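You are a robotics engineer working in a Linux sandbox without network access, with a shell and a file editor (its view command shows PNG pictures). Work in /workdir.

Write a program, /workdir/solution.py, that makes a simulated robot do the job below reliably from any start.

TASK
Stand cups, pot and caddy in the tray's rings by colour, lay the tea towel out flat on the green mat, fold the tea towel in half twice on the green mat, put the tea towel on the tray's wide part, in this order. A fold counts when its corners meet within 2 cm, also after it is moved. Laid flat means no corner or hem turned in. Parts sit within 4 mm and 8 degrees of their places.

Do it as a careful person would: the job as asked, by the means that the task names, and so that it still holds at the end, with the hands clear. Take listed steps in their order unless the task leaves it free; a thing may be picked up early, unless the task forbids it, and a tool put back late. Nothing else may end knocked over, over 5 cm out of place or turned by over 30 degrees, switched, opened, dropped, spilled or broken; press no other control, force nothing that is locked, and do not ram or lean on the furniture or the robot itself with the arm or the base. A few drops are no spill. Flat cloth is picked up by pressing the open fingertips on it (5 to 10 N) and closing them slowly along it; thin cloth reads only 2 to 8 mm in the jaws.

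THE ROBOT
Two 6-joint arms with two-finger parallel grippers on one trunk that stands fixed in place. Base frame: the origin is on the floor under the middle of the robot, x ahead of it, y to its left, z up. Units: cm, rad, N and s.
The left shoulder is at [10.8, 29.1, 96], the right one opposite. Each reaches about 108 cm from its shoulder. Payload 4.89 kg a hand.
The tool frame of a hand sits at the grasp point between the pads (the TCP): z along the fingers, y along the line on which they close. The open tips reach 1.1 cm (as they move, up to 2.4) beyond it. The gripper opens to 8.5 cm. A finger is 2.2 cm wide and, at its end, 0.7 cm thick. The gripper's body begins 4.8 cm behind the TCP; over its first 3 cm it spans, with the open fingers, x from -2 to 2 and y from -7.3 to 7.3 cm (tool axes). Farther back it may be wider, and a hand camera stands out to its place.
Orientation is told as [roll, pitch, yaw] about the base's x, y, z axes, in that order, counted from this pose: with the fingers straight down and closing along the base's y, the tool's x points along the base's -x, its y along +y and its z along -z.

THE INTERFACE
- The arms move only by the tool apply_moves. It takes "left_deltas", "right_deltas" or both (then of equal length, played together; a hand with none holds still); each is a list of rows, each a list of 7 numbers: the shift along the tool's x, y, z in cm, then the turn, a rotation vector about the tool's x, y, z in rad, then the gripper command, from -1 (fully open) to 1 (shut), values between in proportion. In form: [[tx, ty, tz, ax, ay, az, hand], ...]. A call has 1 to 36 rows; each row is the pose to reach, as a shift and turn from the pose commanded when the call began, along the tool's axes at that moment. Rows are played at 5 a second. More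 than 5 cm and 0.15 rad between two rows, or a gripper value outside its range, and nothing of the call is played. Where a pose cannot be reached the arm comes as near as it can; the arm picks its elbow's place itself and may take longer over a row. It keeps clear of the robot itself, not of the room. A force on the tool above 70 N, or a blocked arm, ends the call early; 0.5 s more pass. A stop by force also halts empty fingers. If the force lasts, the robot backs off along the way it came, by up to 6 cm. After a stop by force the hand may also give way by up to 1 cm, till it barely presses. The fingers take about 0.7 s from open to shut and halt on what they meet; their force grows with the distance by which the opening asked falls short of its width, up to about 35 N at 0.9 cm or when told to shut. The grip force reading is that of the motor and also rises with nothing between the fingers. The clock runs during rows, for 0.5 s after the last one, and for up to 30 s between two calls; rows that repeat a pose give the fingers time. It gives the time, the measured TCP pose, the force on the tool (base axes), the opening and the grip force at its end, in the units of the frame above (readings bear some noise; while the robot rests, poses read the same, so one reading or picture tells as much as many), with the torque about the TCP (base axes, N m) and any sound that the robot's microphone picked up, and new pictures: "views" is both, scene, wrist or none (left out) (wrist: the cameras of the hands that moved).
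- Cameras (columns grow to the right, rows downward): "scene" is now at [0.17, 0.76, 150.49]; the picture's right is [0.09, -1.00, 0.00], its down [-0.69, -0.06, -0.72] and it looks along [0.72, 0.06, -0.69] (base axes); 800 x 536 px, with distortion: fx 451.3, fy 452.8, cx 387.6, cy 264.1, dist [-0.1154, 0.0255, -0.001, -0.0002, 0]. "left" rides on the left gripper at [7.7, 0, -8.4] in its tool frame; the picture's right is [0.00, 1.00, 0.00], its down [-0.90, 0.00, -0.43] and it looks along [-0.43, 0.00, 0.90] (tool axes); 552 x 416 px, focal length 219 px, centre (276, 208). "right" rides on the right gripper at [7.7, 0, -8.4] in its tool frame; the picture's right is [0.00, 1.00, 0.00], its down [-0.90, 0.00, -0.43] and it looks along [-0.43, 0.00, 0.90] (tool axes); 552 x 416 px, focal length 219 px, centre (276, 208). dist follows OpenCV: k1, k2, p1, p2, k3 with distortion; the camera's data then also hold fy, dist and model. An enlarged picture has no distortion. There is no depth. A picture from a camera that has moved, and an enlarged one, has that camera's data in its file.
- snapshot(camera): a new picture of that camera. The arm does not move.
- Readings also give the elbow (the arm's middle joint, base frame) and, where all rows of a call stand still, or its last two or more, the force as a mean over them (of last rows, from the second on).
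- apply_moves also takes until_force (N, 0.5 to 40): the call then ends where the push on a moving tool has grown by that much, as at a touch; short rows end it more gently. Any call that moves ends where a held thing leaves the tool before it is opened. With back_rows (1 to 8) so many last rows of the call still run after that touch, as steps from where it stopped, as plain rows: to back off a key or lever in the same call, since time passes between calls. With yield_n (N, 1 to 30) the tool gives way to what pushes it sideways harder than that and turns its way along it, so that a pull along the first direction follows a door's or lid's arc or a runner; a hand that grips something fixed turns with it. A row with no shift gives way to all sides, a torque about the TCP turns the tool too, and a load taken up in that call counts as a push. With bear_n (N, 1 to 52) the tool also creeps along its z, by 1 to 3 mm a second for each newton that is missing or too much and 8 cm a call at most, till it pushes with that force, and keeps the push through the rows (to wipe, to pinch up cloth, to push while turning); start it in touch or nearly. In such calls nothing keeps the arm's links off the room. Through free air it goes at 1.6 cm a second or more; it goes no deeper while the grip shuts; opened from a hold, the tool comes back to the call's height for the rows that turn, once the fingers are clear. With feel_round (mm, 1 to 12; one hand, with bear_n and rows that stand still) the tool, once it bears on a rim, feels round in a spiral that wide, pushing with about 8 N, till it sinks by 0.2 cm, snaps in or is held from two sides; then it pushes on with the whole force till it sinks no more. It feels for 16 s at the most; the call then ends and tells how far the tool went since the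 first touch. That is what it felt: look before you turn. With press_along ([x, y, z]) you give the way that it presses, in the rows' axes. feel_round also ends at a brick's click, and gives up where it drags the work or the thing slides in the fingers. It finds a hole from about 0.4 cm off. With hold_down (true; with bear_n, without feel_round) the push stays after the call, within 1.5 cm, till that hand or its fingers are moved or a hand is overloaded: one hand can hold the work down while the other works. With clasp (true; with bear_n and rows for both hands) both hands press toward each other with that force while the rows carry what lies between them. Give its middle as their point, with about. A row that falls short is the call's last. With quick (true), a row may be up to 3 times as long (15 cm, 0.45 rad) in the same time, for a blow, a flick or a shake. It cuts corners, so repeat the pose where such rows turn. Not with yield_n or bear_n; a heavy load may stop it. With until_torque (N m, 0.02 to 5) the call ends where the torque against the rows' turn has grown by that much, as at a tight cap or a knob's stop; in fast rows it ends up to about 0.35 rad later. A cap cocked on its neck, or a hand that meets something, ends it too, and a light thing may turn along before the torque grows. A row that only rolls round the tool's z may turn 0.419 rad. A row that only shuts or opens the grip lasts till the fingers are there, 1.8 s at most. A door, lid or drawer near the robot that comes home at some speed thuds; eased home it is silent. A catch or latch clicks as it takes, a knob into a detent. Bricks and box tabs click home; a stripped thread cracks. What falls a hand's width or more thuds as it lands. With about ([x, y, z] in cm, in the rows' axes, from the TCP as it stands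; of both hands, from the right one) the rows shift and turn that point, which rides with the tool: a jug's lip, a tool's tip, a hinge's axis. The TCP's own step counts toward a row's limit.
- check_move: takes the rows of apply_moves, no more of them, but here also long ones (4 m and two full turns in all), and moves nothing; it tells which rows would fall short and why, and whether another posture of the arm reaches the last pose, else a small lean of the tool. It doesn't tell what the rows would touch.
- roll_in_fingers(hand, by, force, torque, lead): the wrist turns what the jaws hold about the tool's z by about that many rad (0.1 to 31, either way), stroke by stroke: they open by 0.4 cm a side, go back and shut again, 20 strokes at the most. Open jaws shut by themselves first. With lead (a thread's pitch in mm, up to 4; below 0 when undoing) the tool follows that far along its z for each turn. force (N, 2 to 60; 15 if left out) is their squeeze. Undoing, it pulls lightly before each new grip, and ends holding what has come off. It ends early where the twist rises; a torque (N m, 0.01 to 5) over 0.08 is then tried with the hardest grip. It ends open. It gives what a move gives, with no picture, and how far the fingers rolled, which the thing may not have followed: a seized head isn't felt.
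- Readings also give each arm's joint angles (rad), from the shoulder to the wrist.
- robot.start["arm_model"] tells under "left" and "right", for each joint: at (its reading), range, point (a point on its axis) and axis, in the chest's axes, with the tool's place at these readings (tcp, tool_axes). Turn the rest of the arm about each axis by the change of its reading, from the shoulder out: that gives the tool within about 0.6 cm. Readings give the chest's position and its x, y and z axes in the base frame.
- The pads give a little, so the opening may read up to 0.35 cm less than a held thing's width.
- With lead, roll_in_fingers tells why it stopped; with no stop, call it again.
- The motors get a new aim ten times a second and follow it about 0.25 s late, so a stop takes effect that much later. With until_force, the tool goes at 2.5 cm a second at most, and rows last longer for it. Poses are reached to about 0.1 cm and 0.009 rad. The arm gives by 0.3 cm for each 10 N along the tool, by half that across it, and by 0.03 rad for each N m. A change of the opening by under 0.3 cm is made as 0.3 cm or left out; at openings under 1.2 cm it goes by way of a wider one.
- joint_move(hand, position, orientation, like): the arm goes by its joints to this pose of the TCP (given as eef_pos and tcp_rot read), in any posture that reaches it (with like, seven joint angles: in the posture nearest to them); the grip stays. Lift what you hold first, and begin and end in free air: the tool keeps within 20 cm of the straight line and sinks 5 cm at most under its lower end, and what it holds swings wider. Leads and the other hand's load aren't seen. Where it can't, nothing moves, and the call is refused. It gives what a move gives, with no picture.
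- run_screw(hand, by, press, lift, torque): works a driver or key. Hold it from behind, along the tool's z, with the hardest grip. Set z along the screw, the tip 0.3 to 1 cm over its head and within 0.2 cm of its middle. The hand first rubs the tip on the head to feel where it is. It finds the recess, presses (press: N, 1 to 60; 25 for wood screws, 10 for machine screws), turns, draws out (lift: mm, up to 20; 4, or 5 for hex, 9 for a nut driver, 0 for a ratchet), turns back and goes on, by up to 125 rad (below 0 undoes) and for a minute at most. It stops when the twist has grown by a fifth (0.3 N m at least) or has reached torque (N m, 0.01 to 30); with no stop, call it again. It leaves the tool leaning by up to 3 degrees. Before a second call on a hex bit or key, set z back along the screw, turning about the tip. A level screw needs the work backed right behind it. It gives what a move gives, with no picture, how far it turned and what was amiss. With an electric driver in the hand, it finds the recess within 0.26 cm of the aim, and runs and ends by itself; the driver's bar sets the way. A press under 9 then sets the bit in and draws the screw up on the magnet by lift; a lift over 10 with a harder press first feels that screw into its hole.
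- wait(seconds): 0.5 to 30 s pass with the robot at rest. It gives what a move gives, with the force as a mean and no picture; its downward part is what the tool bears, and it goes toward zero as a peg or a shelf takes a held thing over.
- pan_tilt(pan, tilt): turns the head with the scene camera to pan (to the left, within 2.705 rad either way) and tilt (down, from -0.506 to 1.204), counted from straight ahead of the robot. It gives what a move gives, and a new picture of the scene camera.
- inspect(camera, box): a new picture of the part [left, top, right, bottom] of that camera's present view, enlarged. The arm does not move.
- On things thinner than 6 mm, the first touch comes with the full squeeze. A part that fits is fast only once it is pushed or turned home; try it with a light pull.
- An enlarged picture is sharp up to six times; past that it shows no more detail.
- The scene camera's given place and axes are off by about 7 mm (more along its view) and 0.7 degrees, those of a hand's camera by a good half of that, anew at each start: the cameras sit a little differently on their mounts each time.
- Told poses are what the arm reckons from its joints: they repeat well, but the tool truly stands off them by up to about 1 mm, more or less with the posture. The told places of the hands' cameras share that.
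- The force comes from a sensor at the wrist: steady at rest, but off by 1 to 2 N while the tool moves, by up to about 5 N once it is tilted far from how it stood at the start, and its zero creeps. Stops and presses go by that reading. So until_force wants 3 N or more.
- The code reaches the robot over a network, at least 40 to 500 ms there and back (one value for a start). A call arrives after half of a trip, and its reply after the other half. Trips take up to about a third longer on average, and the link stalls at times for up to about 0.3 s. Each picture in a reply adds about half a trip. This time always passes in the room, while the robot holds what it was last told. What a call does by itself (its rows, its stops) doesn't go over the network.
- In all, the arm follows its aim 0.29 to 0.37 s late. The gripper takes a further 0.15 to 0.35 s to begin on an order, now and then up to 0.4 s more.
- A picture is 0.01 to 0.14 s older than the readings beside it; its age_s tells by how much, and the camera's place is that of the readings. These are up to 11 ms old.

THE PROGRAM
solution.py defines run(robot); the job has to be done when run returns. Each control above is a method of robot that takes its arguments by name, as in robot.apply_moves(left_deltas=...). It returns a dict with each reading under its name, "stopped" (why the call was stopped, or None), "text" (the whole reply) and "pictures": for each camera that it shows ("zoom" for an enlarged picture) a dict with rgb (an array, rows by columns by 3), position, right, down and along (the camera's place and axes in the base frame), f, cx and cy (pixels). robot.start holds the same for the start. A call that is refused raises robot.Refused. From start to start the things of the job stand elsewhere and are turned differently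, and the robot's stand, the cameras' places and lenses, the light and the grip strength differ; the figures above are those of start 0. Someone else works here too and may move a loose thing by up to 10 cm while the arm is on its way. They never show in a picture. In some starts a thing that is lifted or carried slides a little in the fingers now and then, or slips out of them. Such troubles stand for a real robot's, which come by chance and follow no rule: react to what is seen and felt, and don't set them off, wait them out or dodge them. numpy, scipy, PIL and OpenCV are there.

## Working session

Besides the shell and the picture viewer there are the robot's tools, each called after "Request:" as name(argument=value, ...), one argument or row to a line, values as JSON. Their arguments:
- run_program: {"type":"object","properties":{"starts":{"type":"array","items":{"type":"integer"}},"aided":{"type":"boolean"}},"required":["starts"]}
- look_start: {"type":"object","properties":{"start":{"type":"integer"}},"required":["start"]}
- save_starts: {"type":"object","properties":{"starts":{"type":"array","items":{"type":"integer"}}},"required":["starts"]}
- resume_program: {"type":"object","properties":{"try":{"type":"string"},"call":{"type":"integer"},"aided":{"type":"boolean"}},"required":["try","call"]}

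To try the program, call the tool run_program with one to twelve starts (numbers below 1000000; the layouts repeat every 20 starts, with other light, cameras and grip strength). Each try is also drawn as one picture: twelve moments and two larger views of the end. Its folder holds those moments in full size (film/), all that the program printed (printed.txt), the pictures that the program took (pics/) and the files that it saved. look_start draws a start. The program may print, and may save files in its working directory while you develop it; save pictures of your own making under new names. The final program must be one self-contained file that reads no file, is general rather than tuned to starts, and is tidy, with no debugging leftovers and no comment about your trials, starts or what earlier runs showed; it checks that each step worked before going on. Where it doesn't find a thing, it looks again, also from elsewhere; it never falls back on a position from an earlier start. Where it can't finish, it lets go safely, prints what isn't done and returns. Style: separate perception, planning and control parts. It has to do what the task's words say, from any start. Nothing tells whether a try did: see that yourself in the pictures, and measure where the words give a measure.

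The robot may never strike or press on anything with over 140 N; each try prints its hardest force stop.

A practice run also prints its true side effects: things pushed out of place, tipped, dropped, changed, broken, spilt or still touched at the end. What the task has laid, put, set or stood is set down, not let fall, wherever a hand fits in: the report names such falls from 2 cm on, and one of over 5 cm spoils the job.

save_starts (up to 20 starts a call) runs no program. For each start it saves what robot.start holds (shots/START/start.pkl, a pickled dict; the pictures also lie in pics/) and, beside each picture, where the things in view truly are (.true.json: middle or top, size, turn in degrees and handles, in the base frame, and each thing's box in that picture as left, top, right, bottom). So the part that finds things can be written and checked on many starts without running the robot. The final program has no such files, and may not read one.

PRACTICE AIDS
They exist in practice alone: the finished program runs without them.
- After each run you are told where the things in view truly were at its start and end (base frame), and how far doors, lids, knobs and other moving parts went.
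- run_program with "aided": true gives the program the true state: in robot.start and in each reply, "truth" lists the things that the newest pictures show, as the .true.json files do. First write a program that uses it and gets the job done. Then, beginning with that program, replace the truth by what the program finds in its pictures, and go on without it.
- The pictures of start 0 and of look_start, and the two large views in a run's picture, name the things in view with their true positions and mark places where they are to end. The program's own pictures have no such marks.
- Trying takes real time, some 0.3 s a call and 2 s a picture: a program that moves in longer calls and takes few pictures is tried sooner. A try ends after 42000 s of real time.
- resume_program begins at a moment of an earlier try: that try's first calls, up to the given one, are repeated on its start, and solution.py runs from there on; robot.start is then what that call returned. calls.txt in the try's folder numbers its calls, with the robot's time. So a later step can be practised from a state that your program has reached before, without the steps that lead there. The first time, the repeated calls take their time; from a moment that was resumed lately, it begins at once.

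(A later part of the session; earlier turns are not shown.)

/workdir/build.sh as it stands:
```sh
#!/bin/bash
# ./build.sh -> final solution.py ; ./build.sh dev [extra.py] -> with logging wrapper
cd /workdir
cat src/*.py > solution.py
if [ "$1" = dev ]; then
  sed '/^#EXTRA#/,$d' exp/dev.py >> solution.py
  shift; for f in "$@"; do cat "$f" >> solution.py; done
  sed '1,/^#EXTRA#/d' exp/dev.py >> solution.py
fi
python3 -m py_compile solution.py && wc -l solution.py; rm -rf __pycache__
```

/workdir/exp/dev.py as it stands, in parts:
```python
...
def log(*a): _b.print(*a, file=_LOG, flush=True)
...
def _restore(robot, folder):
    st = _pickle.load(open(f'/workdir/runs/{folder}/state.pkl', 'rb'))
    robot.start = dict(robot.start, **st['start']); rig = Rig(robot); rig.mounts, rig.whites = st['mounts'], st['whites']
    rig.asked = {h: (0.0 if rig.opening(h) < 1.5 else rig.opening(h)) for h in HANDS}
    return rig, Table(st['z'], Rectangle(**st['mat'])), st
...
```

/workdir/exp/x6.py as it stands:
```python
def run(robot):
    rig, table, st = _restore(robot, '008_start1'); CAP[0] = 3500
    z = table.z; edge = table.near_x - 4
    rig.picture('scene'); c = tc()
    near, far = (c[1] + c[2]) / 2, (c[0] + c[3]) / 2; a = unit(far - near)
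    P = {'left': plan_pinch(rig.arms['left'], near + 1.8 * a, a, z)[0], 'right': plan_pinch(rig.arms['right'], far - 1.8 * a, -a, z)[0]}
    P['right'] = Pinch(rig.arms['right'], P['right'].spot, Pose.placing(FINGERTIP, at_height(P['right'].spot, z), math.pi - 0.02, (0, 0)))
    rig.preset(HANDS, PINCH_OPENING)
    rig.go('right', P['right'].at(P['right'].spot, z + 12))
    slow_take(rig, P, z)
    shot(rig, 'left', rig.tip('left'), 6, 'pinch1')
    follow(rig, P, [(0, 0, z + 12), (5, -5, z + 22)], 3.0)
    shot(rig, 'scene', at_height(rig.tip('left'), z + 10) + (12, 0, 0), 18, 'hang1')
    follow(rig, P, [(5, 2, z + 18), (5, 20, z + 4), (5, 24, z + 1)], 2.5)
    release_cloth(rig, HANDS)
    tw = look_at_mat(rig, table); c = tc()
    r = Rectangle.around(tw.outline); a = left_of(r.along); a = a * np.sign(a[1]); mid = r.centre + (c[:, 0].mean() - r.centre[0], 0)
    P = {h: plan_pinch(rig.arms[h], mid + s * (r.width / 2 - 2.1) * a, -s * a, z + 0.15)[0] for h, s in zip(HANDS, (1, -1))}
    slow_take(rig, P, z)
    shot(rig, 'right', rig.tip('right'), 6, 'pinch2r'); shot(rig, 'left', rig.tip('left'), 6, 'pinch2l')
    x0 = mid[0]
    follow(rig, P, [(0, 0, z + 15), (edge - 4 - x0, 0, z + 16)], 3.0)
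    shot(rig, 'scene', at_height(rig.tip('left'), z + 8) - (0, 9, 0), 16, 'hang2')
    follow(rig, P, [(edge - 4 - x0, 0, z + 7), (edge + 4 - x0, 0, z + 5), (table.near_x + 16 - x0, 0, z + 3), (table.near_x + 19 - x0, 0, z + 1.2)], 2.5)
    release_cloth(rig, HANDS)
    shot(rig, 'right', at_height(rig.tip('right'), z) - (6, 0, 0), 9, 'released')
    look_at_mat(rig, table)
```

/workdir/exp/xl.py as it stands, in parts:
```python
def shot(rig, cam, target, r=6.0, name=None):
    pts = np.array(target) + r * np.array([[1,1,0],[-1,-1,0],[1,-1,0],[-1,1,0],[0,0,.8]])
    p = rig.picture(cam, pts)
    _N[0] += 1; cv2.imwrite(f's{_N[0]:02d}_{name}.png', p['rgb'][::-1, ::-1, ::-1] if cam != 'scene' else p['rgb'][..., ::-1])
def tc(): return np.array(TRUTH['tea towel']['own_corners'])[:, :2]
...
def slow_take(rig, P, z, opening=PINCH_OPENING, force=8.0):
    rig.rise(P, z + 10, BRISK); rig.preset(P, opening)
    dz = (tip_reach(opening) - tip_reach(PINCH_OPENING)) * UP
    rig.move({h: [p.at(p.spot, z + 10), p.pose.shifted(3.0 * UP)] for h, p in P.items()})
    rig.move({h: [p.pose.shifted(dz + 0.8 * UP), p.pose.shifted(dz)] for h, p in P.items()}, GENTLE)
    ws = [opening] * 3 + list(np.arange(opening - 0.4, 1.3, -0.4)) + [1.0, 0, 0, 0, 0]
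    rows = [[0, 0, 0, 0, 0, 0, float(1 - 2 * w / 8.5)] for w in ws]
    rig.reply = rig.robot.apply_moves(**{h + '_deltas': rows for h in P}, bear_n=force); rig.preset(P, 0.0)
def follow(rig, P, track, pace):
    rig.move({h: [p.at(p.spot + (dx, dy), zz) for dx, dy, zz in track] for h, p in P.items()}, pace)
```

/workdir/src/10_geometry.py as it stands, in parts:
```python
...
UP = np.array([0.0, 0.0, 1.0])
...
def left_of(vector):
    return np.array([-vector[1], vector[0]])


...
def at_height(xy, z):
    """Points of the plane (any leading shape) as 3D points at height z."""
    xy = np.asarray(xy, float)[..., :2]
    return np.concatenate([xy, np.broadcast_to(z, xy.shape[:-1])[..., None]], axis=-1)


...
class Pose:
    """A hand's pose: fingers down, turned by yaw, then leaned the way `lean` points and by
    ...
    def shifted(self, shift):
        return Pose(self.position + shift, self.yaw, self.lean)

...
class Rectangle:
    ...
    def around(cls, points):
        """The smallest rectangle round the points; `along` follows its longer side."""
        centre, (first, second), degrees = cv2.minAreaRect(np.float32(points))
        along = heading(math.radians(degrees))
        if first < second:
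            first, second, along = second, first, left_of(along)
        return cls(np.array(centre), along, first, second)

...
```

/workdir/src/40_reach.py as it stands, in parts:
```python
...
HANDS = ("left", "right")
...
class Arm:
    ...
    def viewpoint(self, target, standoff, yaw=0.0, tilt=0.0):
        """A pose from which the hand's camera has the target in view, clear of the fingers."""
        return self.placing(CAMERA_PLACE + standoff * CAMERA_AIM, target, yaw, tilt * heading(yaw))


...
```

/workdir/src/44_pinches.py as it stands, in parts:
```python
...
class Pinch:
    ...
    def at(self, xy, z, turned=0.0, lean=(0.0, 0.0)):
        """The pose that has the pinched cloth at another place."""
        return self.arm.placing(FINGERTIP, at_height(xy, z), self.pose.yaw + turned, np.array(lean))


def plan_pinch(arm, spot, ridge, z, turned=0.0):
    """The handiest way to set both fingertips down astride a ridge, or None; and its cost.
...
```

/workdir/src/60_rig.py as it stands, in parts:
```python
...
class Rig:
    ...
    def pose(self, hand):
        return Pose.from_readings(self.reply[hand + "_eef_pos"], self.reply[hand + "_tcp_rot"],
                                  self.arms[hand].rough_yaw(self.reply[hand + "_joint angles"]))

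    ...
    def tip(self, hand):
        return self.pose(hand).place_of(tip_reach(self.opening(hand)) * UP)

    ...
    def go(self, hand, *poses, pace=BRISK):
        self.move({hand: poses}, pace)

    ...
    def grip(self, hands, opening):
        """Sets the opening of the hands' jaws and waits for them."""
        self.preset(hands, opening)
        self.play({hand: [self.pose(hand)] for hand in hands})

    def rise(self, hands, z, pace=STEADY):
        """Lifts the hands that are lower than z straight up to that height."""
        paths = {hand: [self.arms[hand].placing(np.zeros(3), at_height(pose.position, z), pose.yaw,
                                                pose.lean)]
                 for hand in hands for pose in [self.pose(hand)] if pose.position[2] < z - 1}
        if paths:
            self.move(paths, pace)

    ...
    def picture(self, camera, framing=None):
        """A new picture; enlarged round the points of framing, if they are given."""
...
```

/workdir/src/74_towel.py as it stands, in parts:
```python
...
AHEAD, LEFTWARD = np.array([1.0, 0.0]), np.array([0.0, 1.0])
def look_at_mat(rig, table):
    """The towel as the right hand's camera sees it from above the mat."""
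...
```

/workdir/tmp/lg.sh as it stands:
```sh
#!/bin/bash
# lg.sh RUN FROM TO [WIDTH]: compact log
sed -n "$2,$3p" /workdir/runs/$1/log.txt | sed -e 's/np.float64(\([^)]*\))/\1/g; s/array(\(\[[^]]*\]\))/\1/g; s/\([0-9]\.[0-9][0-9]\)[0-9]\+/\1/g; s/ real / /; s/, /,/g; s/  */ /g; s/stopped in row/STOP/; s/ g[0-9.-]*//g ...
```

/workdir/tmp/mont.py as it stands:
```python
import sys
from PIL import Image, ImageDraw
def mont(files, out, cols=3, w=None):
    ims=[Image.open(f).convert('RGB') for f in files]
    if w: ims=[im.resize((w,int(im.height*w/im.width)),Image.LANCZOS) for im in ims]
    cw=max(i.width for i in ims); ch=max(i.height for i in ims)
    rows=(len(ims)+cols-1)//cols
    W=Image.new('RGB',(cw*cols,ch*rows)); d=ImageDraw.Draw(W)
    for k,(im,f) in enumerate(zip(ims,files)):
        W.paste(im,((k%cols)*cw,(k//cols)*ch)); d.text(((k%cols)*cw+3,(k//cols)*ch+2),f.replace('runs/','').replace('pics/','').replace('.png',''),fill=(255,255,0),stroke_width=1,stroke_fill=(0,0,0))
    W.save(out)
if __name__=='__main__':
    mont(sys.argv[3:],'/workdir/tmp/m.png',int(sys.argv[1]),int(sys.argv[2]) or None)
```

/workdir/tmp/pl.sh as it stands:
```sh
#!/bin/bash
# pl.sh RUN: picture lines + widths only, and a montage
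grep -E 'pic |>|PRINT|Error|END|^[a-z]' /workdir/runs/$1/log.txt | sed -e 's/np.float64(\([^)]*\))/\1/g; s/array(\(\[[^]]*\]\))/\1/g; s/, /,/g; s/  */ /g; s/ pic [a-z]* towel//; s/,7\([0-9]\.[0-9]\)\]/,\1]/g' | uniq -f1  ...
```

Request:
resume_program(
  try="012_start1",
  call=106,
  aided=true,
)

```text
start 1: the program crashed; ended at 208 s after 1 calls; force stops 0; side effects: none; picture: runs/014_start1/film.png
truly, at the start (base frame, cm): tea tray middle [89.1, 35.4, 73.0], turned -1.0 degrees; small tea cup middle [64.2, 16.4, 74.6], turned -98.0 degrees; small tea cup middle [93.2, 15.1, 74.6], turned 136.0 degrees; sugar pot middle [53.0, 20.7, 74.8], turned 40.0 degrees; tea caddy middle [80.2, 15.9, 74.8], turned 12.0 degrees; tea towel middle [62.6, 38.7, 73.8], its own corners [[67.2, 50.2, 72.1], [59.4, 44.7, 72.1], [65.4, 24.5, 72.1], [63.4, 33.5, 75.0]], 22% lying open; green mat top [79.0, -15.2, 72.0], turned -90.0 degrees; tray's wide part top [92.9, 35.3, 72.6], turned -1.0 degrees
truly, at the end (base frame, cm): tea tray middle [89.1, 35.4, 73.0], turned -1.0 degrees; small tea cup middle [64.2, 16.4, 74.6], turned -98.0 degrees; small tea cup middle [93.2, 15.1, 74.6], turned 136.0 degrees; sugar pot middle [53.0, 20.7, 74.8], turned 40.0 degrees; tea caddy middle [80.2, 15.9, 74.8], turned 12.0 degrees; tea towel middle [64.4, -14.2, 72.1], its own corners [[79.0, 7.6, 72.2], [49.8, 7.4, 72.1], [50.1, -36.1, 72.1], [79.3, -35.5, 72.1]], 100% lying open; green mat top [79.0, -15.2, 72.0], turned -90.0 degrees; tray's wide part top [92.9, 35.3, 72.6], turned -1.0 degrees
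Traceback (most recent call last):
  File "solution.py", line 1759, in run
    try: _run(_Spy(robot))
         ~~~~^^^^^^^^^^^^^
  File "solution.py", line 1738, in run
    rig.go('right', P['right'].at(P['right'].spot, z + 12))
                    ~~~~~~~~~~~~~^^^^^^^^^^^^^^^^^^^^^^^^^
  File "solution.py", line 1052, in at
    return self.arm.placing(FINGERTIP, at_height(xy, z), self.pose.yaw + turned, np.array(lean))
           ~~~~~~~~~~~~~~~~^^^^^^^^^^^^^^^^^^^^^^^^^^^^^^^^^^^^^^^^^^^^^^^^^^^^^^^^^^^^^^^^^^^^^
  File "solution.py", line 897, in placing
    raise Trouble(f"{np.round(place)} is out of reach")
<run_path>.Trouble: [ 77. -14.  84.] is out of reach
```

```bash
cd /workdir; tmp/pl.sh 014_start1; grep -o 'w0\.[0-9]*' runs/014_start1/log.txt | tr '\n' ' '; grep -n 'reach\|short' runs/014_start1/log.txt | cut -c1-300;  python3 tmp/mont.py 4 400 runs/014_start1/s*.png runs/014_start1/top*.png
```

```text
 1 [[79.0,7.6,2.2],[49.8,7.4,2.1],[50.1,-36.1,2.1],[79.3,-35.5,2.1]] 1.0 72.9
<run_path>.Trouble: [ 77. -14. 84.] is out of reach
13:    raise Trouble(f"{np.round(place)} is out of reach")
14:<run_path>.Trouble: [ 77. -14.  84.] is out of reachTraceback (most recent call last):
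  File "/workdir/tmp/mont.py", line 13, in <module>
    mont(sys.argv[3:],'/workdir/tmp/m.png',int(sys.argv[1]),int(sys.argv[2]) or None)
    ~~~~^^^^^^^^^^^^^^^^^^^^^^^^^^^^^^^^^^^^^^^^^^^^^^^^^^^^^^^^^^^^^^^^^^^^^^^^^^^^^
  File "/workdir/tmp/mont.py", line 4, in mont
    ims=[Image.open(f).convert('RGB') for f in files]
         ~~~~~~~~~~^^^
    fp = builtins.open(filename, "rb")
FileNotFoundError: [Errno 2] No such file or directory: 'runs/014_start1/s*.png'
```

View /workdir/tmp/m.png

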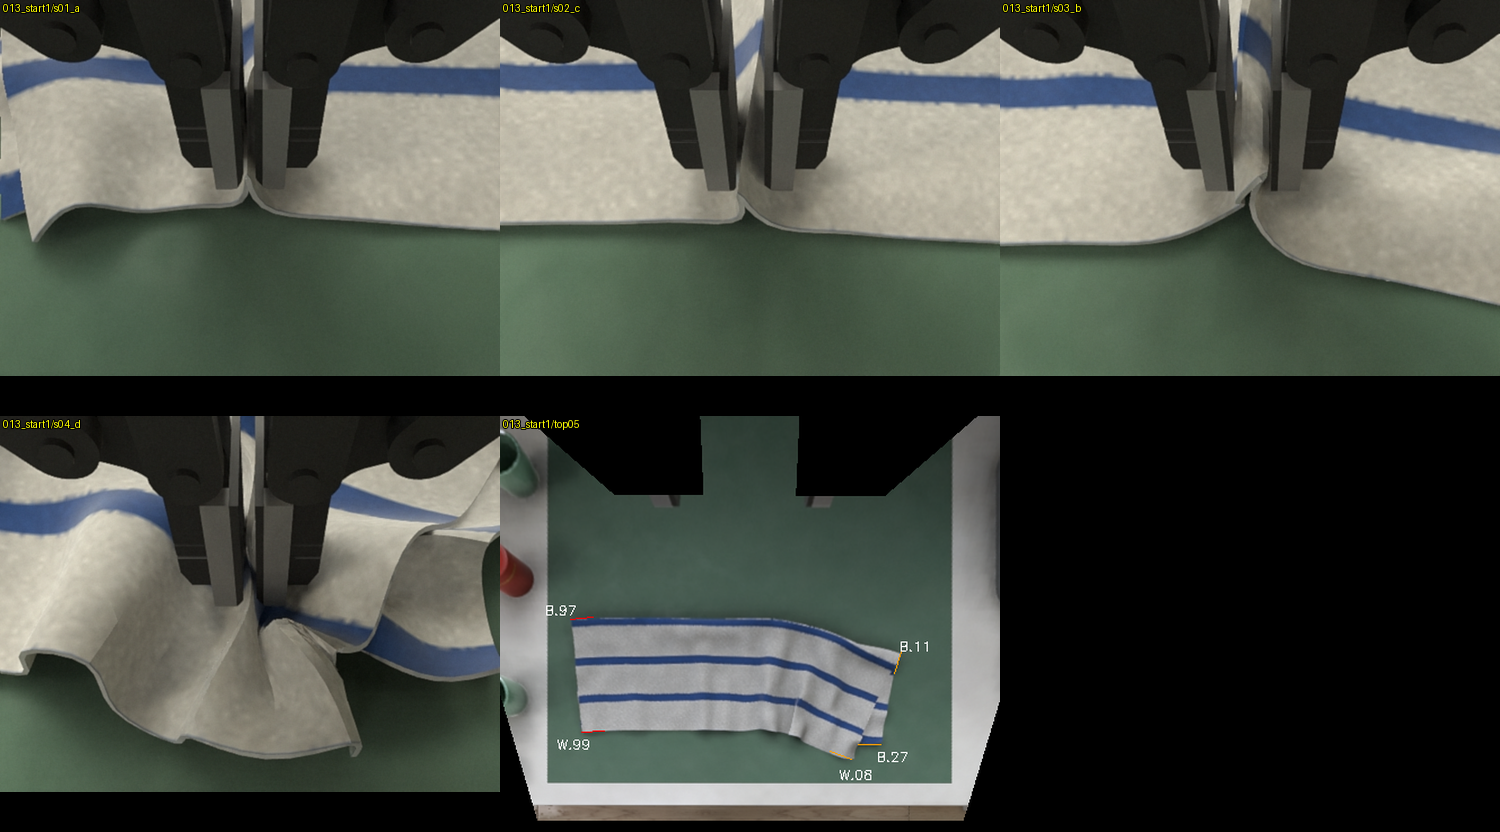

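```bash
cd /workdir; python3 - <<'E'
s=open('exp/x6.py').read()
s=s.replace("plan_pinch(rig.arms['right'], far - 1.8 * a, -a, z)","plan_pinch(rig.arms['right'], far - 1.8 * a, a, z)")
s='\n'.join(l for l in s.split('\n') if 'math.pi - 0.02' not in l)
open('exp/x6.py','w').write(s)
E
cat > tmp/v.sh <<'E'
#!/bin/bash
# v.sh RUN [COLS WIDTH]: summary + montage
cd /workdir; rm -f tmp/m.png; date; tmp/pl.sh $1; grep -o 'w0\.[0-9]*' runs/$1/log.txt | tr '\n' ' '; grep -n 'reach\|short' runs/$1/log.txt | cut -c1-300
python3 tmp/mont.py ${2:-4} ${3:-400} $(ls runs/$1/s[0-9]*.png runs/$1/top*.png 2>/dev/null)
E
chmod +x tmp/v.sh; ./build.sh dev exp/xl.py exp/x6.py
```

```text
1761 solution.py
```

Request:
resume_program(
  try="012_start1",
  call=106,
  aided=true,
)

```text
start 1: the program ran to its end; ended at 270 s after 26 calls; force stops 0; side effects: none; picture: runs/015_start1/film.png
truly, at the start (base frame, cm): tea tray middle [89.1, 35.4, 73.0], turned -1.0 degrees; small tea cup middle [64.2, 16.4, 74.6], turned -98.0 degrees; small tea cup middle [93.2, 15.1, 74.6], turned 136.0 degrees; sugar pot middle [53.0, 20.7, 74.8], turned 40.0 degrees; tea caddy middle [80.2, 15.9, 74.8], turned 12.0 degrees; tea towel middle [62.6, 38.7, 73.8], its own corners [[67.2, 50.2, 72.1], [59.4, 44.7, 72.1], [65.4, 24.5, 72.1], [63.4, 33.5, 75.0]], 22% lying open; green mat top [79.0, -15.2, 72.0], turned -90.0 degrees; tray's wide part top [92.9, 35.3, 72.6], turned -1.0 degrees
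truly, at the end (base frame, cm): tea tray middle [89.1, 35.4, 73.0], turned -1.0 degrees; small tea cup middle [64.2, 16.4, 74.6], turned -98.0 degrees; small tea cup middle [93.2, 15.1, 74.6], turned 136.0 degrees; sugar pot middle [53.0, 20.7, 74.8], turned 40.0 degrees; tea caddy middle [80.0, 16.7, 74.8], turned 15.0 degrees; tea towel middle [63.7, 3.8, 72.9], its own corners [[65.9, 2.6, 72.1], [50.1, 2.2, 72.4], [58.5, -10.0, 72.1], [58.8, -9.1, 72.2]], 32% lying open; green mat top [79.0, -15.2, 72.0], turned -90.0 degrees; tray's wide part top [92.9, 35.3, 72.6], turned -1.0 degrees
```

```bash
cd /workdir; tmp/v.sh 015_start1
```

```text
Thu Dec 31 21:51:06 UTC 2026
 1 [[79.0,7.6,2.2],[49.8,7.4,2.1],[50.1,-36.1,2.1],[79.3,-35.5,2.1]] 1.0 72.9
 6 [[79.0,6.1,2.2],[49.7,5.7,2.1],[49.9,-34.3,2.1],[79.1,-33.9,2.1]] 0.92 73.7
 8 [[84.0,-18.1,3.0],[54.8,-18.4,3.4],[55.0,-18.4,3.3],[83.0,-18.5,3.1]] 0.06 95.0
 13 [[84.9,-9.1,2.1],[55.2,-10.0,2.1],[55.0,-10.6,2.1],[84.1,-10.1,2.1]] 0.5 73.6
 > look_at_mat ('top3 area 667','[69.82 0.33] 30.6 x 22.2 dir 0 dent 0.7')
 17 [[83.6,-9.6,2.1],[56.7,-10.0,2.2],[56.9,-10.6,2.1],[82.8,-10.4,2.1]] 0.46 73.8
 20 [[58.0,2.2,3.5],[40.4,3.9,64.6],[44.9,-10.1,4.5],[45.0,-9.4,5.1]] 0.18 88.9
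 24 [[65.9,2.6,2.1],[50.1,2.2,2.4],[58.5,-10.0,2.1],[58.8,-9.1,2.2]] 0.32 75.5
 > look_at_mat ('top8 area 380','[63.69 0.55] 21.9 x 20.6 dir 89 dent 5.3')
END real 692
w0.24 w0.29 w0.24 w0.29 w0.24 w0.29 w0.29 w0.29 w0.29 w0.29 w0.31 w0.29 
```

View /workdir/tmp/m.png

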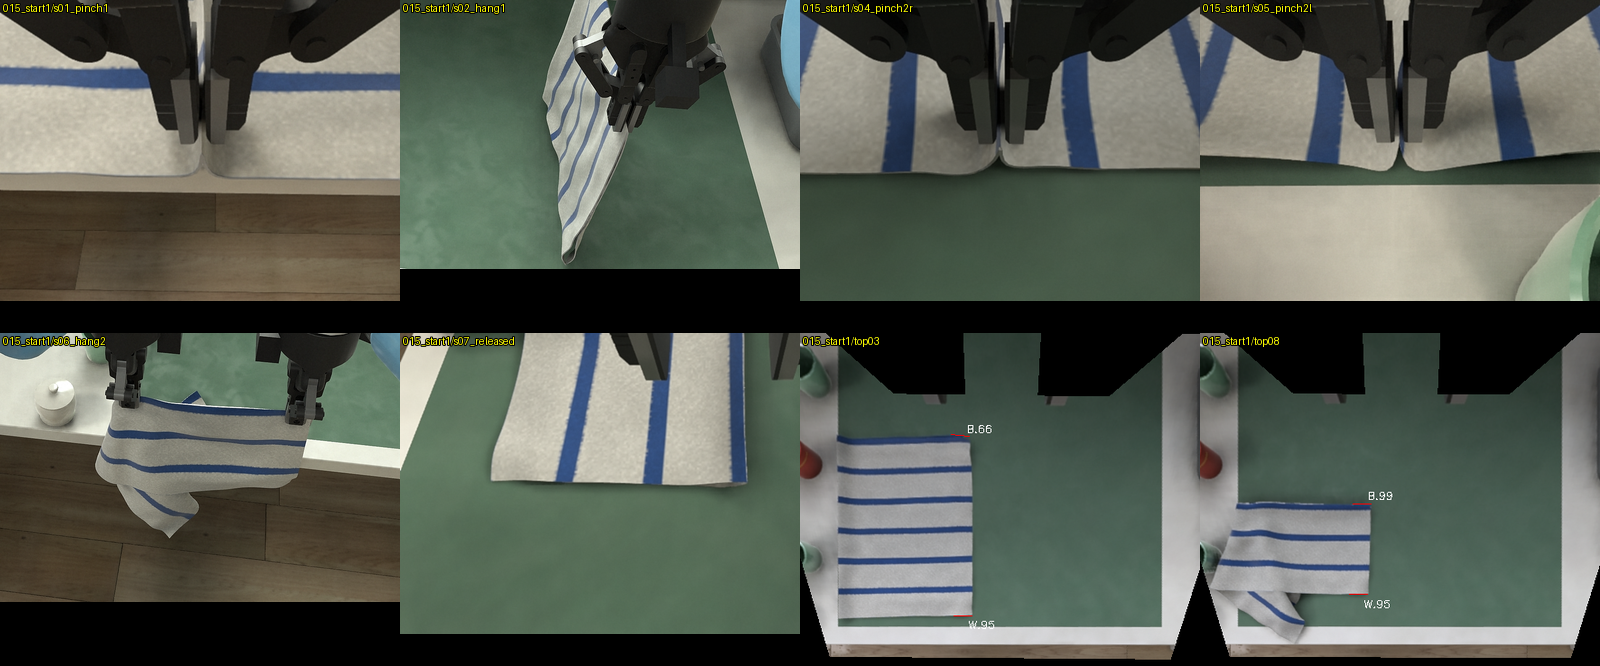

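```bash
cd /workdir
python3 - <<'E'
import cv2, numpy as np
fs=['015_start1/s04_pinch2r','015_start1/s05_pinch2l','013_start1/s02_c','013_start1/s03_b']
ims=[cv2.imread(f'/workdir/runs/{n}.png') for n in fs]
ims=[cv2.resize(np.clip(i[90:300,140:420]*1.5,0,255).astype(np.uint8),(700,525),interpolation=cv2.INTER_CUBIC) for i in ims]
cv2.imwrite('/workdir/tmp/m.png',np.vstack([np.hstack(ims[:2]),np.hstack(ims[2:])]))
E
tmp/lg.sh 015_start1 15 21 200
```

```text
 14 339 t 243.5 n16 l [69.65,9.38,77.39] [-0.01 0.01 -1.57] F[-0.5,-0.2,0.0] w3.55 r [69.76,-8.67,77.45] [0. 0. 1.57] F[-0.1,0.6,0.8] w3.48 
 15 351 t 245.2 n5 l [69.84,9.32,74.52] [ 0. -0. -1.57] F[-0.7,0.1,0.9] w3.55 r [69.79,-8.67,74.62] [0. 0. 1.57] F[-1.0,0.1,3.6] w3.48 
 16 516 t 253.9 n13 l [69.9,9.28,74.6] [ 0. -0.01 -1.58] F[-1.3,-2.3,8.3] w0.29 r [69.82,-8.65,74.7] [-0. -0.01 1.57] F[0.9,1.6,8.1] w0.29 
 17 pic right towel [[83.6,-9.6,72.1],[56.7,-10.0,72.2],[56.9,-10.6,72.1],[82.8,-10.4,72.1]] 0.46 73.8
 18 pic left towel [[83.6,-9.6,72.1],[56.7,-10.0,72.2],[56.9,-10.6,72.1],[82.8,-10.4,72.1]] 0.46 73.8
 19 574 t 258.0 n16 l [44.78,9.16,89.97] [ 0. 0. -1.57] F[-0.1,-0.7,-0.7] w0.29 r [44.89,-8.72,90.02] [-0. 0.01 1.57] F[0.3,0.5,0.0] w0.29 
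 20 pic scene towel [[58.0,2.2,73.5],[40.4,3.9,64.6],[44.9,-10.1,74.5],[45.0,-9.4,75.1]] 0.18 88.9
```

View /workdir/tmp/m.png

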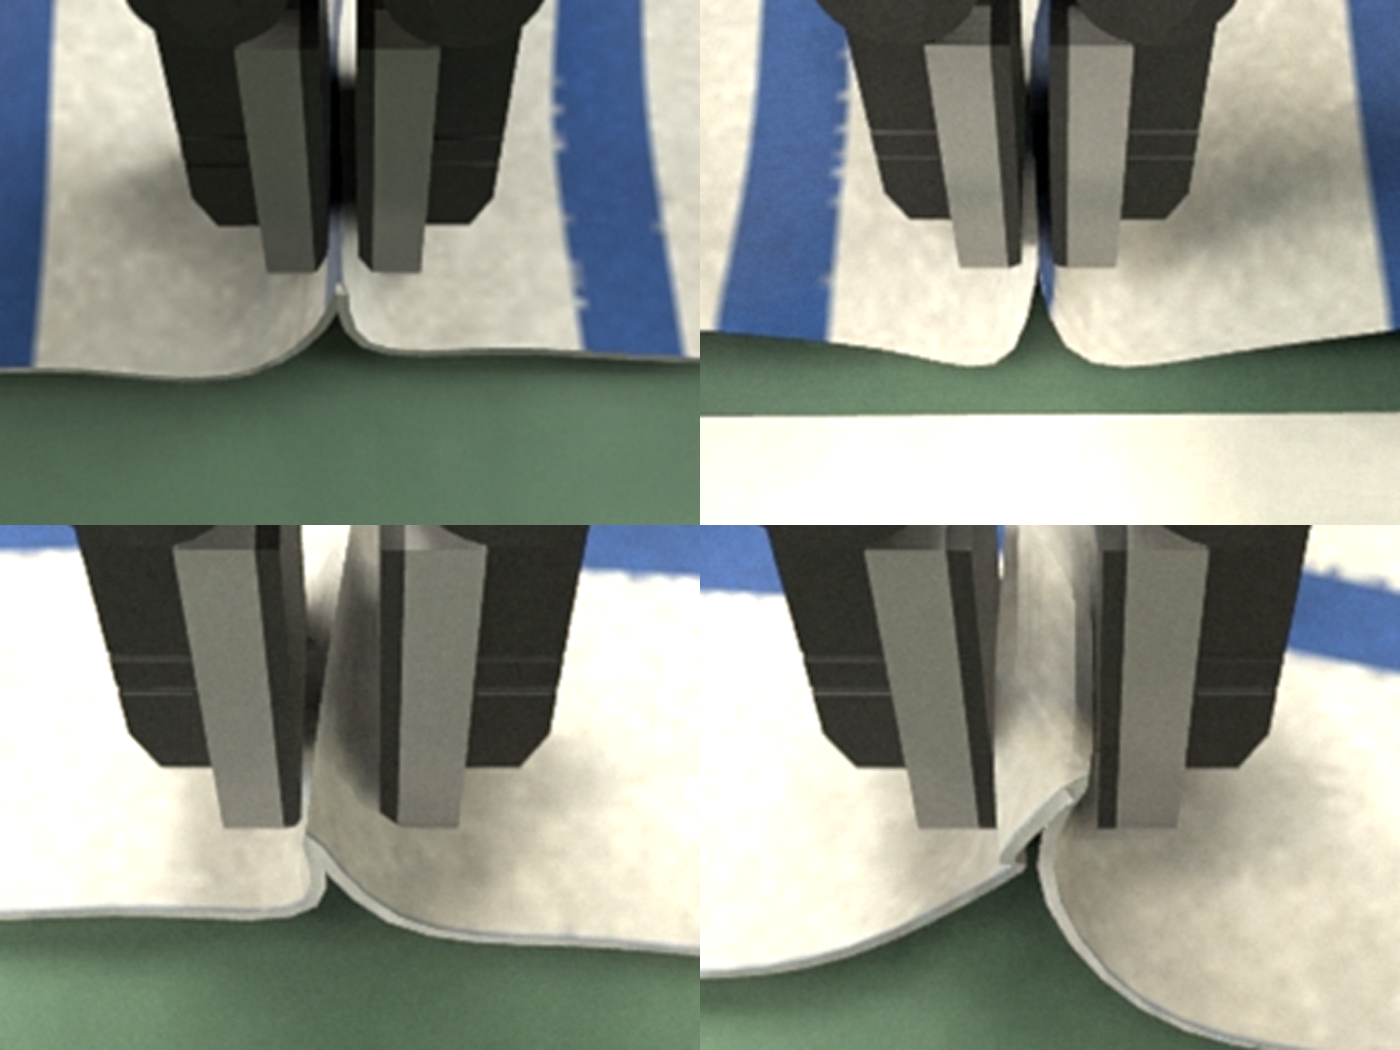

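```bash
cd /workdir; cat > exp/x7.py <<'E'
def run(robot):
    rig, table, st = _restore(robot, '008_start1'); CAP[0] = 3500
    z = table.z
    rig.picture('scene'); c = tc()
    for name, h, spot, ridge, opening, force in (('a', 'left', (56.5, 3), AHEAD, 3.5, 8), ('b', 'right', (69.7, -8.6), LEFTWARD, 6.0, 8), ('c', 'left', (56.5, -2), AHEAD, 8.0, 6)):
        p = plan_pinch(rig.arms[h], np.array(spot), ridge, z + 0.15)[0]
        slow_take(rig, {h: p}, z, opening, force)
        shot(rig, h, rig.tip(h), 6, name)
        down = rig.pose(h)
        rig.go(h, down.shifted(4.5 * UP), pace=1.5)
        shot(rig, h, rig.tip(h) - 1.5 * UP, 6, name + 'up')
        rig.go(h, down.shifted(-0.1 * UP), pace=1.5)
        rig.grip([h], opening)
        rig.go(h, down.shifted(10 * UP), Pose([60, 30 if h == 'left' else -30, 92]))
E
./build.sh dev exp/xl.py exp/x7.py; sed -n '118,120p' runs/015_start1/calls.txt
```

```text
1749 solution.py
118 239.4 s apply_moves
119 239.4 s inspect
120 243.5 s apply_moves
```

Request:
resume_program(
  try="015_start1",
  call=119,
  aided=true,
)

```text
start 1: the program ran to its end; ended at 301 s after 28 calls; force stops 0; side effects: none; picture: runs/016_start1/film.png
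truly, at the start (base frame, cm): tea tray middle [89.1, 35.4, 73.0], turned -1.0 degrees; small tea cup middle [64.2, 16.4, 74.6], turned -98.0 degrees; small tea cup middle [93.2, 15.1, 74.6], turned 136.0 degrees; sugar pot middle [53.0, 20.7, 74.8], turned 40.0 degrees; tea caddy middle [80.2, 15.9, 74.8], turned 12.0 degrees; tea towel middle [62.6, 38.7, 73.8], its own corners [[67.2, 50.2, 72.1], [59.4, 44.7, 72.1], [65.4, 24.5, 72.1], [63.4, 33.5, 75.0]], 22% lying open; green mat top [79.0, -15.2, 72.0], turned -90.0 degrees; tray's wide part top [92.9, 35.3, 72.6], turned -1.0 degrees
truly, at the end (base frame, cm): tea tray middle [89.1, 35.4, 73.0], turned -1.0 degrees; small tea cup middle [64.2, 16.4, 74.6], turned -98.0 degrees; small tea cup middle [93.2, 15.1, 74.6], turned 136.0 degrees; sugar pot middle [53.0, 20.7, 74.8], turned 40.0 degrees; tea caddy middle [80.0, 16.7, 74.8], turned 15.0 degrees; tea towel middle [68.4, -1.4, 72.6], its own corners [[83.0, -11.2, 72.1], [54.8, -7.7, 72.6], [53.7, -7.3, 72.1], [80.9, -12.0, 72.1]], 44% lying open; green mat top [79.0, -15.2, 72.0], turned -90.0 degrees; folded yellow t-shirt middle [63.8, -61.4, 75.1], turned 1.0 degrees; folded yellow t-shirt middle [63.5, -61.6, 73.0], turned -1.0 degrees
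```

```bash
cd /workdir; tmp/v.sh 016_start1 3 500
```

```text
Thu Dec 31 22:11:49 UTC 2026
 1 [[84.9,-9.1,2.1],[55.2,-10.0,2.1],[55.0,-10.6,2.1],[84.1,-10.1,2.1]] 0.5 73.6
 5 [[84.7,-9.2,2.1],[54.9,-9.3,2.1],[54.4,-9.4,2.2],[83.8,-10.1,2.1]] 0.48 73.8
 7 [[84.6,-9.1,2.1],[55.0,-9.3,2.6],[53.5,-8.0,2.1],[82.9,-10.1,2.1]] 0.48 77.6
 14 [[81.4,-11.4,2.1],[58.5,-12.1,2.1],[57.0,-11.8,2.1],[79.3,-12.0,2.1]] 0.46 74.9
 16 [[79.7,-12.6,2.1],[60.4,-12.9,2.3],[58.7,-12.8,2.1],[77.5,-12.9,2.1]] 0.43 79.0
 23 [[82.8,-11.3,2.1],[56.5,-8.9,3.1],[55.5,-8.1,2.1],[80.7,-12.0,2.1]] 0.42 75.8
 25 [[83.0,-11.2,2.1],[55.5,-6.8,2.6],[54.7,-5.0,2.1],[80.9,-12.0,2.1]] 0.4 79.9
END real 1097
w0.24 w0.24 w0.24 w0.67 w0.48 w0.48 w0.41 w0.41 w0.41 
```

View /workdir/tmp/m.png

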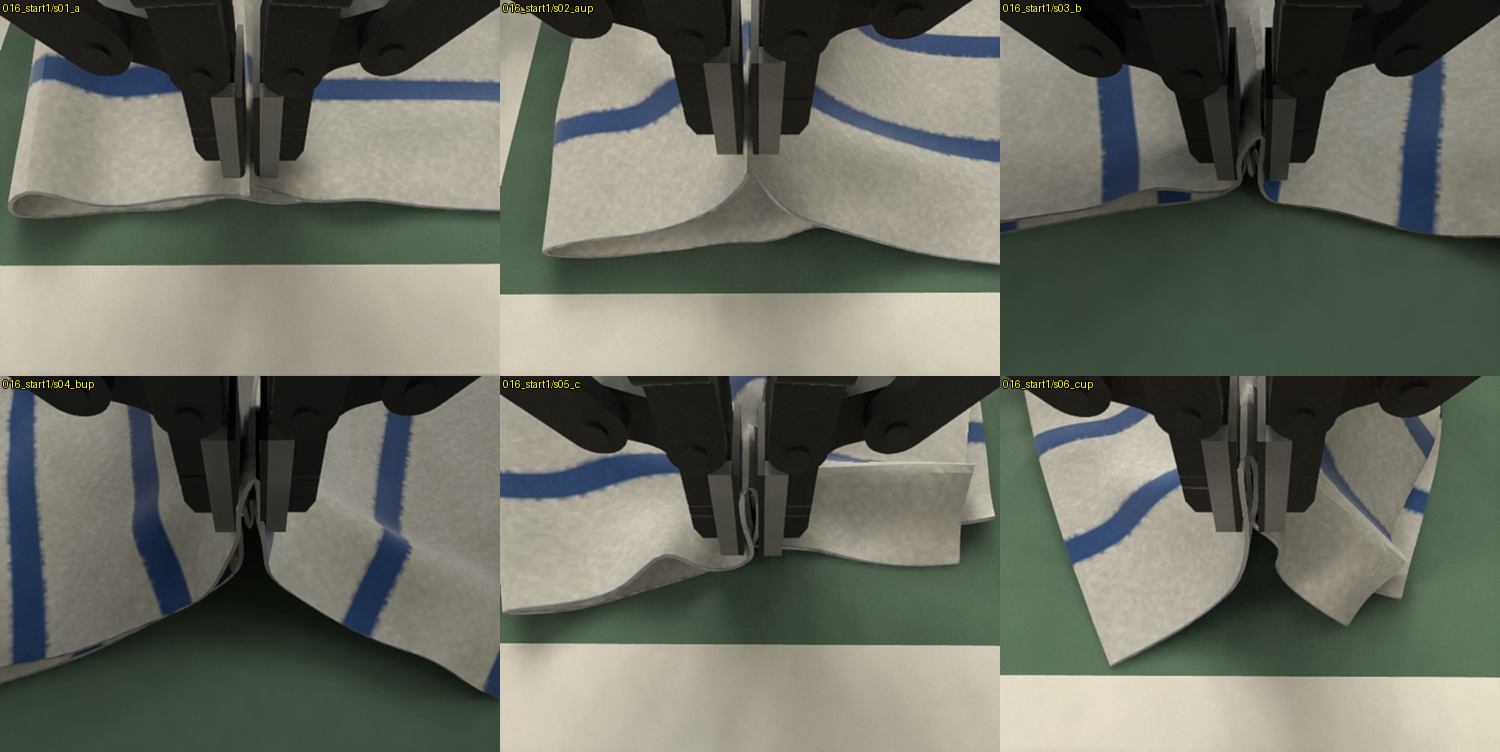

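```bash
cd /workdir
cat > exp/x8.py <<'E'
def run(robot):
    rig, table, st = _restore(robot, '008_start1'); CAP[0] = 3500
    z = table.z; edge = table.near_x - 4
    rig.picture('scene'); c = tc()
    mid = np.array([c[:, 0].mean(), 0.35]); a = LEFTWARD
    P = {h: plan_pinch(rig.arms[h], mid + s * 8.6 * a, -s * a, z + 0.15)[0] for h, s in zip(HANDS, (1, -1))}
    slow_take(rig, P, z, 6.0)
    shot(rig, 'right', rig.tip('right'), 6, 'pinch2r')
    x0 = mid[0]
    follow(rig, P, [(0, -2, z + 13), (edge - 4 - x0, -8, z + 15)], 3.0)
    shot(rig, 'scene', at_height(rig.tip('left'), z + 8) - (0, 9, 0), 14, 'hang2')
    follow(rig, P, [(edge - 4 - x0, -8, z + 7), (edge + 4 - x0, -8, z + 5), (table.near_x + 15 - x0, -8, z + 3), (table.near_x + 18 - x0, -8, z + 1.2)], 2.5)
    rig.grip(HANDS, 3.0); rig.rise(HANDS, z + 12)
    shot(rig, 'right', at_height(rig.tip('right'), z) - (6, 0, 0), 9, 'released')
    tw = look_at_mat(rig, table); c = tc()
    r = Rectangle.around(tw.outline); a = r.along * np.sign(r.along[1]); e = r.centre + r.length / 2 * a
    p = plan_pinch(rig.arms['left'], e - 2.3 * a, -left_of(a), z + 0.15)[0]
    rig.go('right', rig.arms['right'].viewpoint(at_height(e, z + 8), 52.0, 1.0, 0.5))
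    slow_take(rig, {'left': p}, z, 6.0)
    shot(rig, 'left', rig.tip('left'), 7, 'pinch3')
    rig.go('left', p.at(p.spot, z + 27), pace=3.0)
    shot(rig, 'scene', at_height(p.spot, z + 16), 13, 'hang3'); shot(rig, 'right', at_height(p.spot, z + 16), 13, 'hang3r')
    t = -p.pose.yaw
    rig.go('left', p.at((92.9, 21), z + 27, t), p.at((92.9, 22), z + 20.5, t), pace=3.0)
    rig.go('left', p.at((92.9, 42), z + 4.5, t), p.at((92.9, 44), z + 1.5, t), pace=2.0)
    shot(rig, 'left', rig.tip('left'), 7, 'laid3')
    rig.grip(['left'], 4.0); rig.rise(['left'], z + 14)
    rig.go('left', rig.arms['left'].viewpoint(np.array([92.9, 35.3, z]), 32.0))
    shot(rig, 'left', (92.9, 35.3, z), 14, 'end')
E
./build.sh dev exp/xl.py exp/x8.py
```

```text
1764 solution.py
```

Request:
resume_program(
  try="015_start1",
  call=119,
  aided=true,
)

```text
start 1: the program ran to its end; ended at 303 s after 28 calls; force stops 0; side effects: none; picture: runs/017_start1/film.png
truly, at the start (base frame, cm): tea tray middle [89.1, 35.4, 73.0], turned -1.0 degrees; small tea cup middle [64.2, 16.4, 74.6], turned -98.0 degrees; small tea cup middle [93.2, 15.1, 74.6], turned 136.0 degrees; sugar pot middle [53.0, 20.7, 74.8], turned 40.0 degrees; tea caddy middle [80.2, 15.9, 74.8], turned 12.0 degrees; tea towel middle [62.6, 38.7, 73.8], its own corners [[67.2, 50.2, 72.1], [59.4, 44.7, 72.1], [65.4, 24.5, 72.1], [63.4, 33.5, 75.0]], 22% lying open; green mat top [79.0, -15.2, 72.0], turned -90.0 degrees; tray's wide part top [92.9, 35.3, 72.6], turned -1.0 degrees
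truly, at the end (base frame, cm): tea tray middle [89.1, 35.4, 73.0], turned -1.0 degrees; small tea cup middle [64.2, 16.4, 74.6], turned -98.0 degrees; small tea cup middle [93.2, 15.1, 74.6], turned 136.0 degrees; sugar pot middle [53.0, 20.7, 74.8], turned 40.0 degrees; tea caddy middle [80.0, 16.7, 74.8], turned 15.0 degrees; tea towel middle [93.4, 33.8, 74.1], its own corners [[89.7, 22.2, 74.0], [89.7, 33.4, 72.8], [86.2, 27.2, 72.7], [89.9, 21.2, 74.4]], 25% lying open; green mat top [79.0, -15.2, 72.0], turned -90.0 degrees; tray's wide part top [92.9, 35.3, 72.6], turned -1.0 degrees; teapot middle [88.0, 75.0, 79.9], turned 110.0 degrees
```

```bash
cd /workdir; tmp/v.sh 017_start1 3 500
```

```text
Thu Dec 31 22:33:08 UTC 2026
 1 [[84.9,-9.1,2.1],[55.2,-10.0,2.1],[55.0,-10.6,2.1],[84.1,-10.1,2.1]] 0.5 73.6
 5 [[80.5,-10.4,2.1],[58.2,-10.3,2.1],[58.0,-10.8,2.2],[80.4,-10.6,2.2]] 0.41 75.2
 7 [[46.1,-17.3,4.9],[43.3,-18.1,4.7],[43.7,-19.3,5.1],[46.1,-17.5,5.6]] 0.09 89.5
 11 [[61.0,-17.7,2.2],[59.4,-18.9,2.1],[59.3,-19.4,2.1],[61.2,-17.9,2.1]] 0.27 75.4
 > look_at_mat ('top4 area 361','[66.23 -7.45] 23.4 x 16.3 dir 95 dent 1.2')
 18 [[60.9,-15.8,2.2],[59.3,-17.0,2.6],[57.7,-15.8,2.1],[61.1,-16.0,2.1]] 0.25 75.3
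 20 [[67.0,0.4,2.1],[59.1,5.8,8.8],[57.7,1.7,81.2],[71.7,1.1,3.4]] 0.11 100.1
 21 [[67.0,0.4,2.1],[59.8,5.6,8.7],[57.5,1.0,81.1],[71.9,1.0,3.4]] 0.11 100.1
 24 [[89.5,22.3,4.1],[89.7,33.5,2.8],[86.2,27.5,2.7],[90.0,21.2,4.3]] 0.24 77.1
 28 [[89.7,22.2,4.0],[89.7,33.4,2.8],[86.2,27.2,2.7],[89.9,21.2,4.4]] 0.25 77.3
END real 907
w0.43 w0.43 w0.43 w0.43 w0.43 w0.43 w0.36 w0.29 w0.29 w0.29 
```

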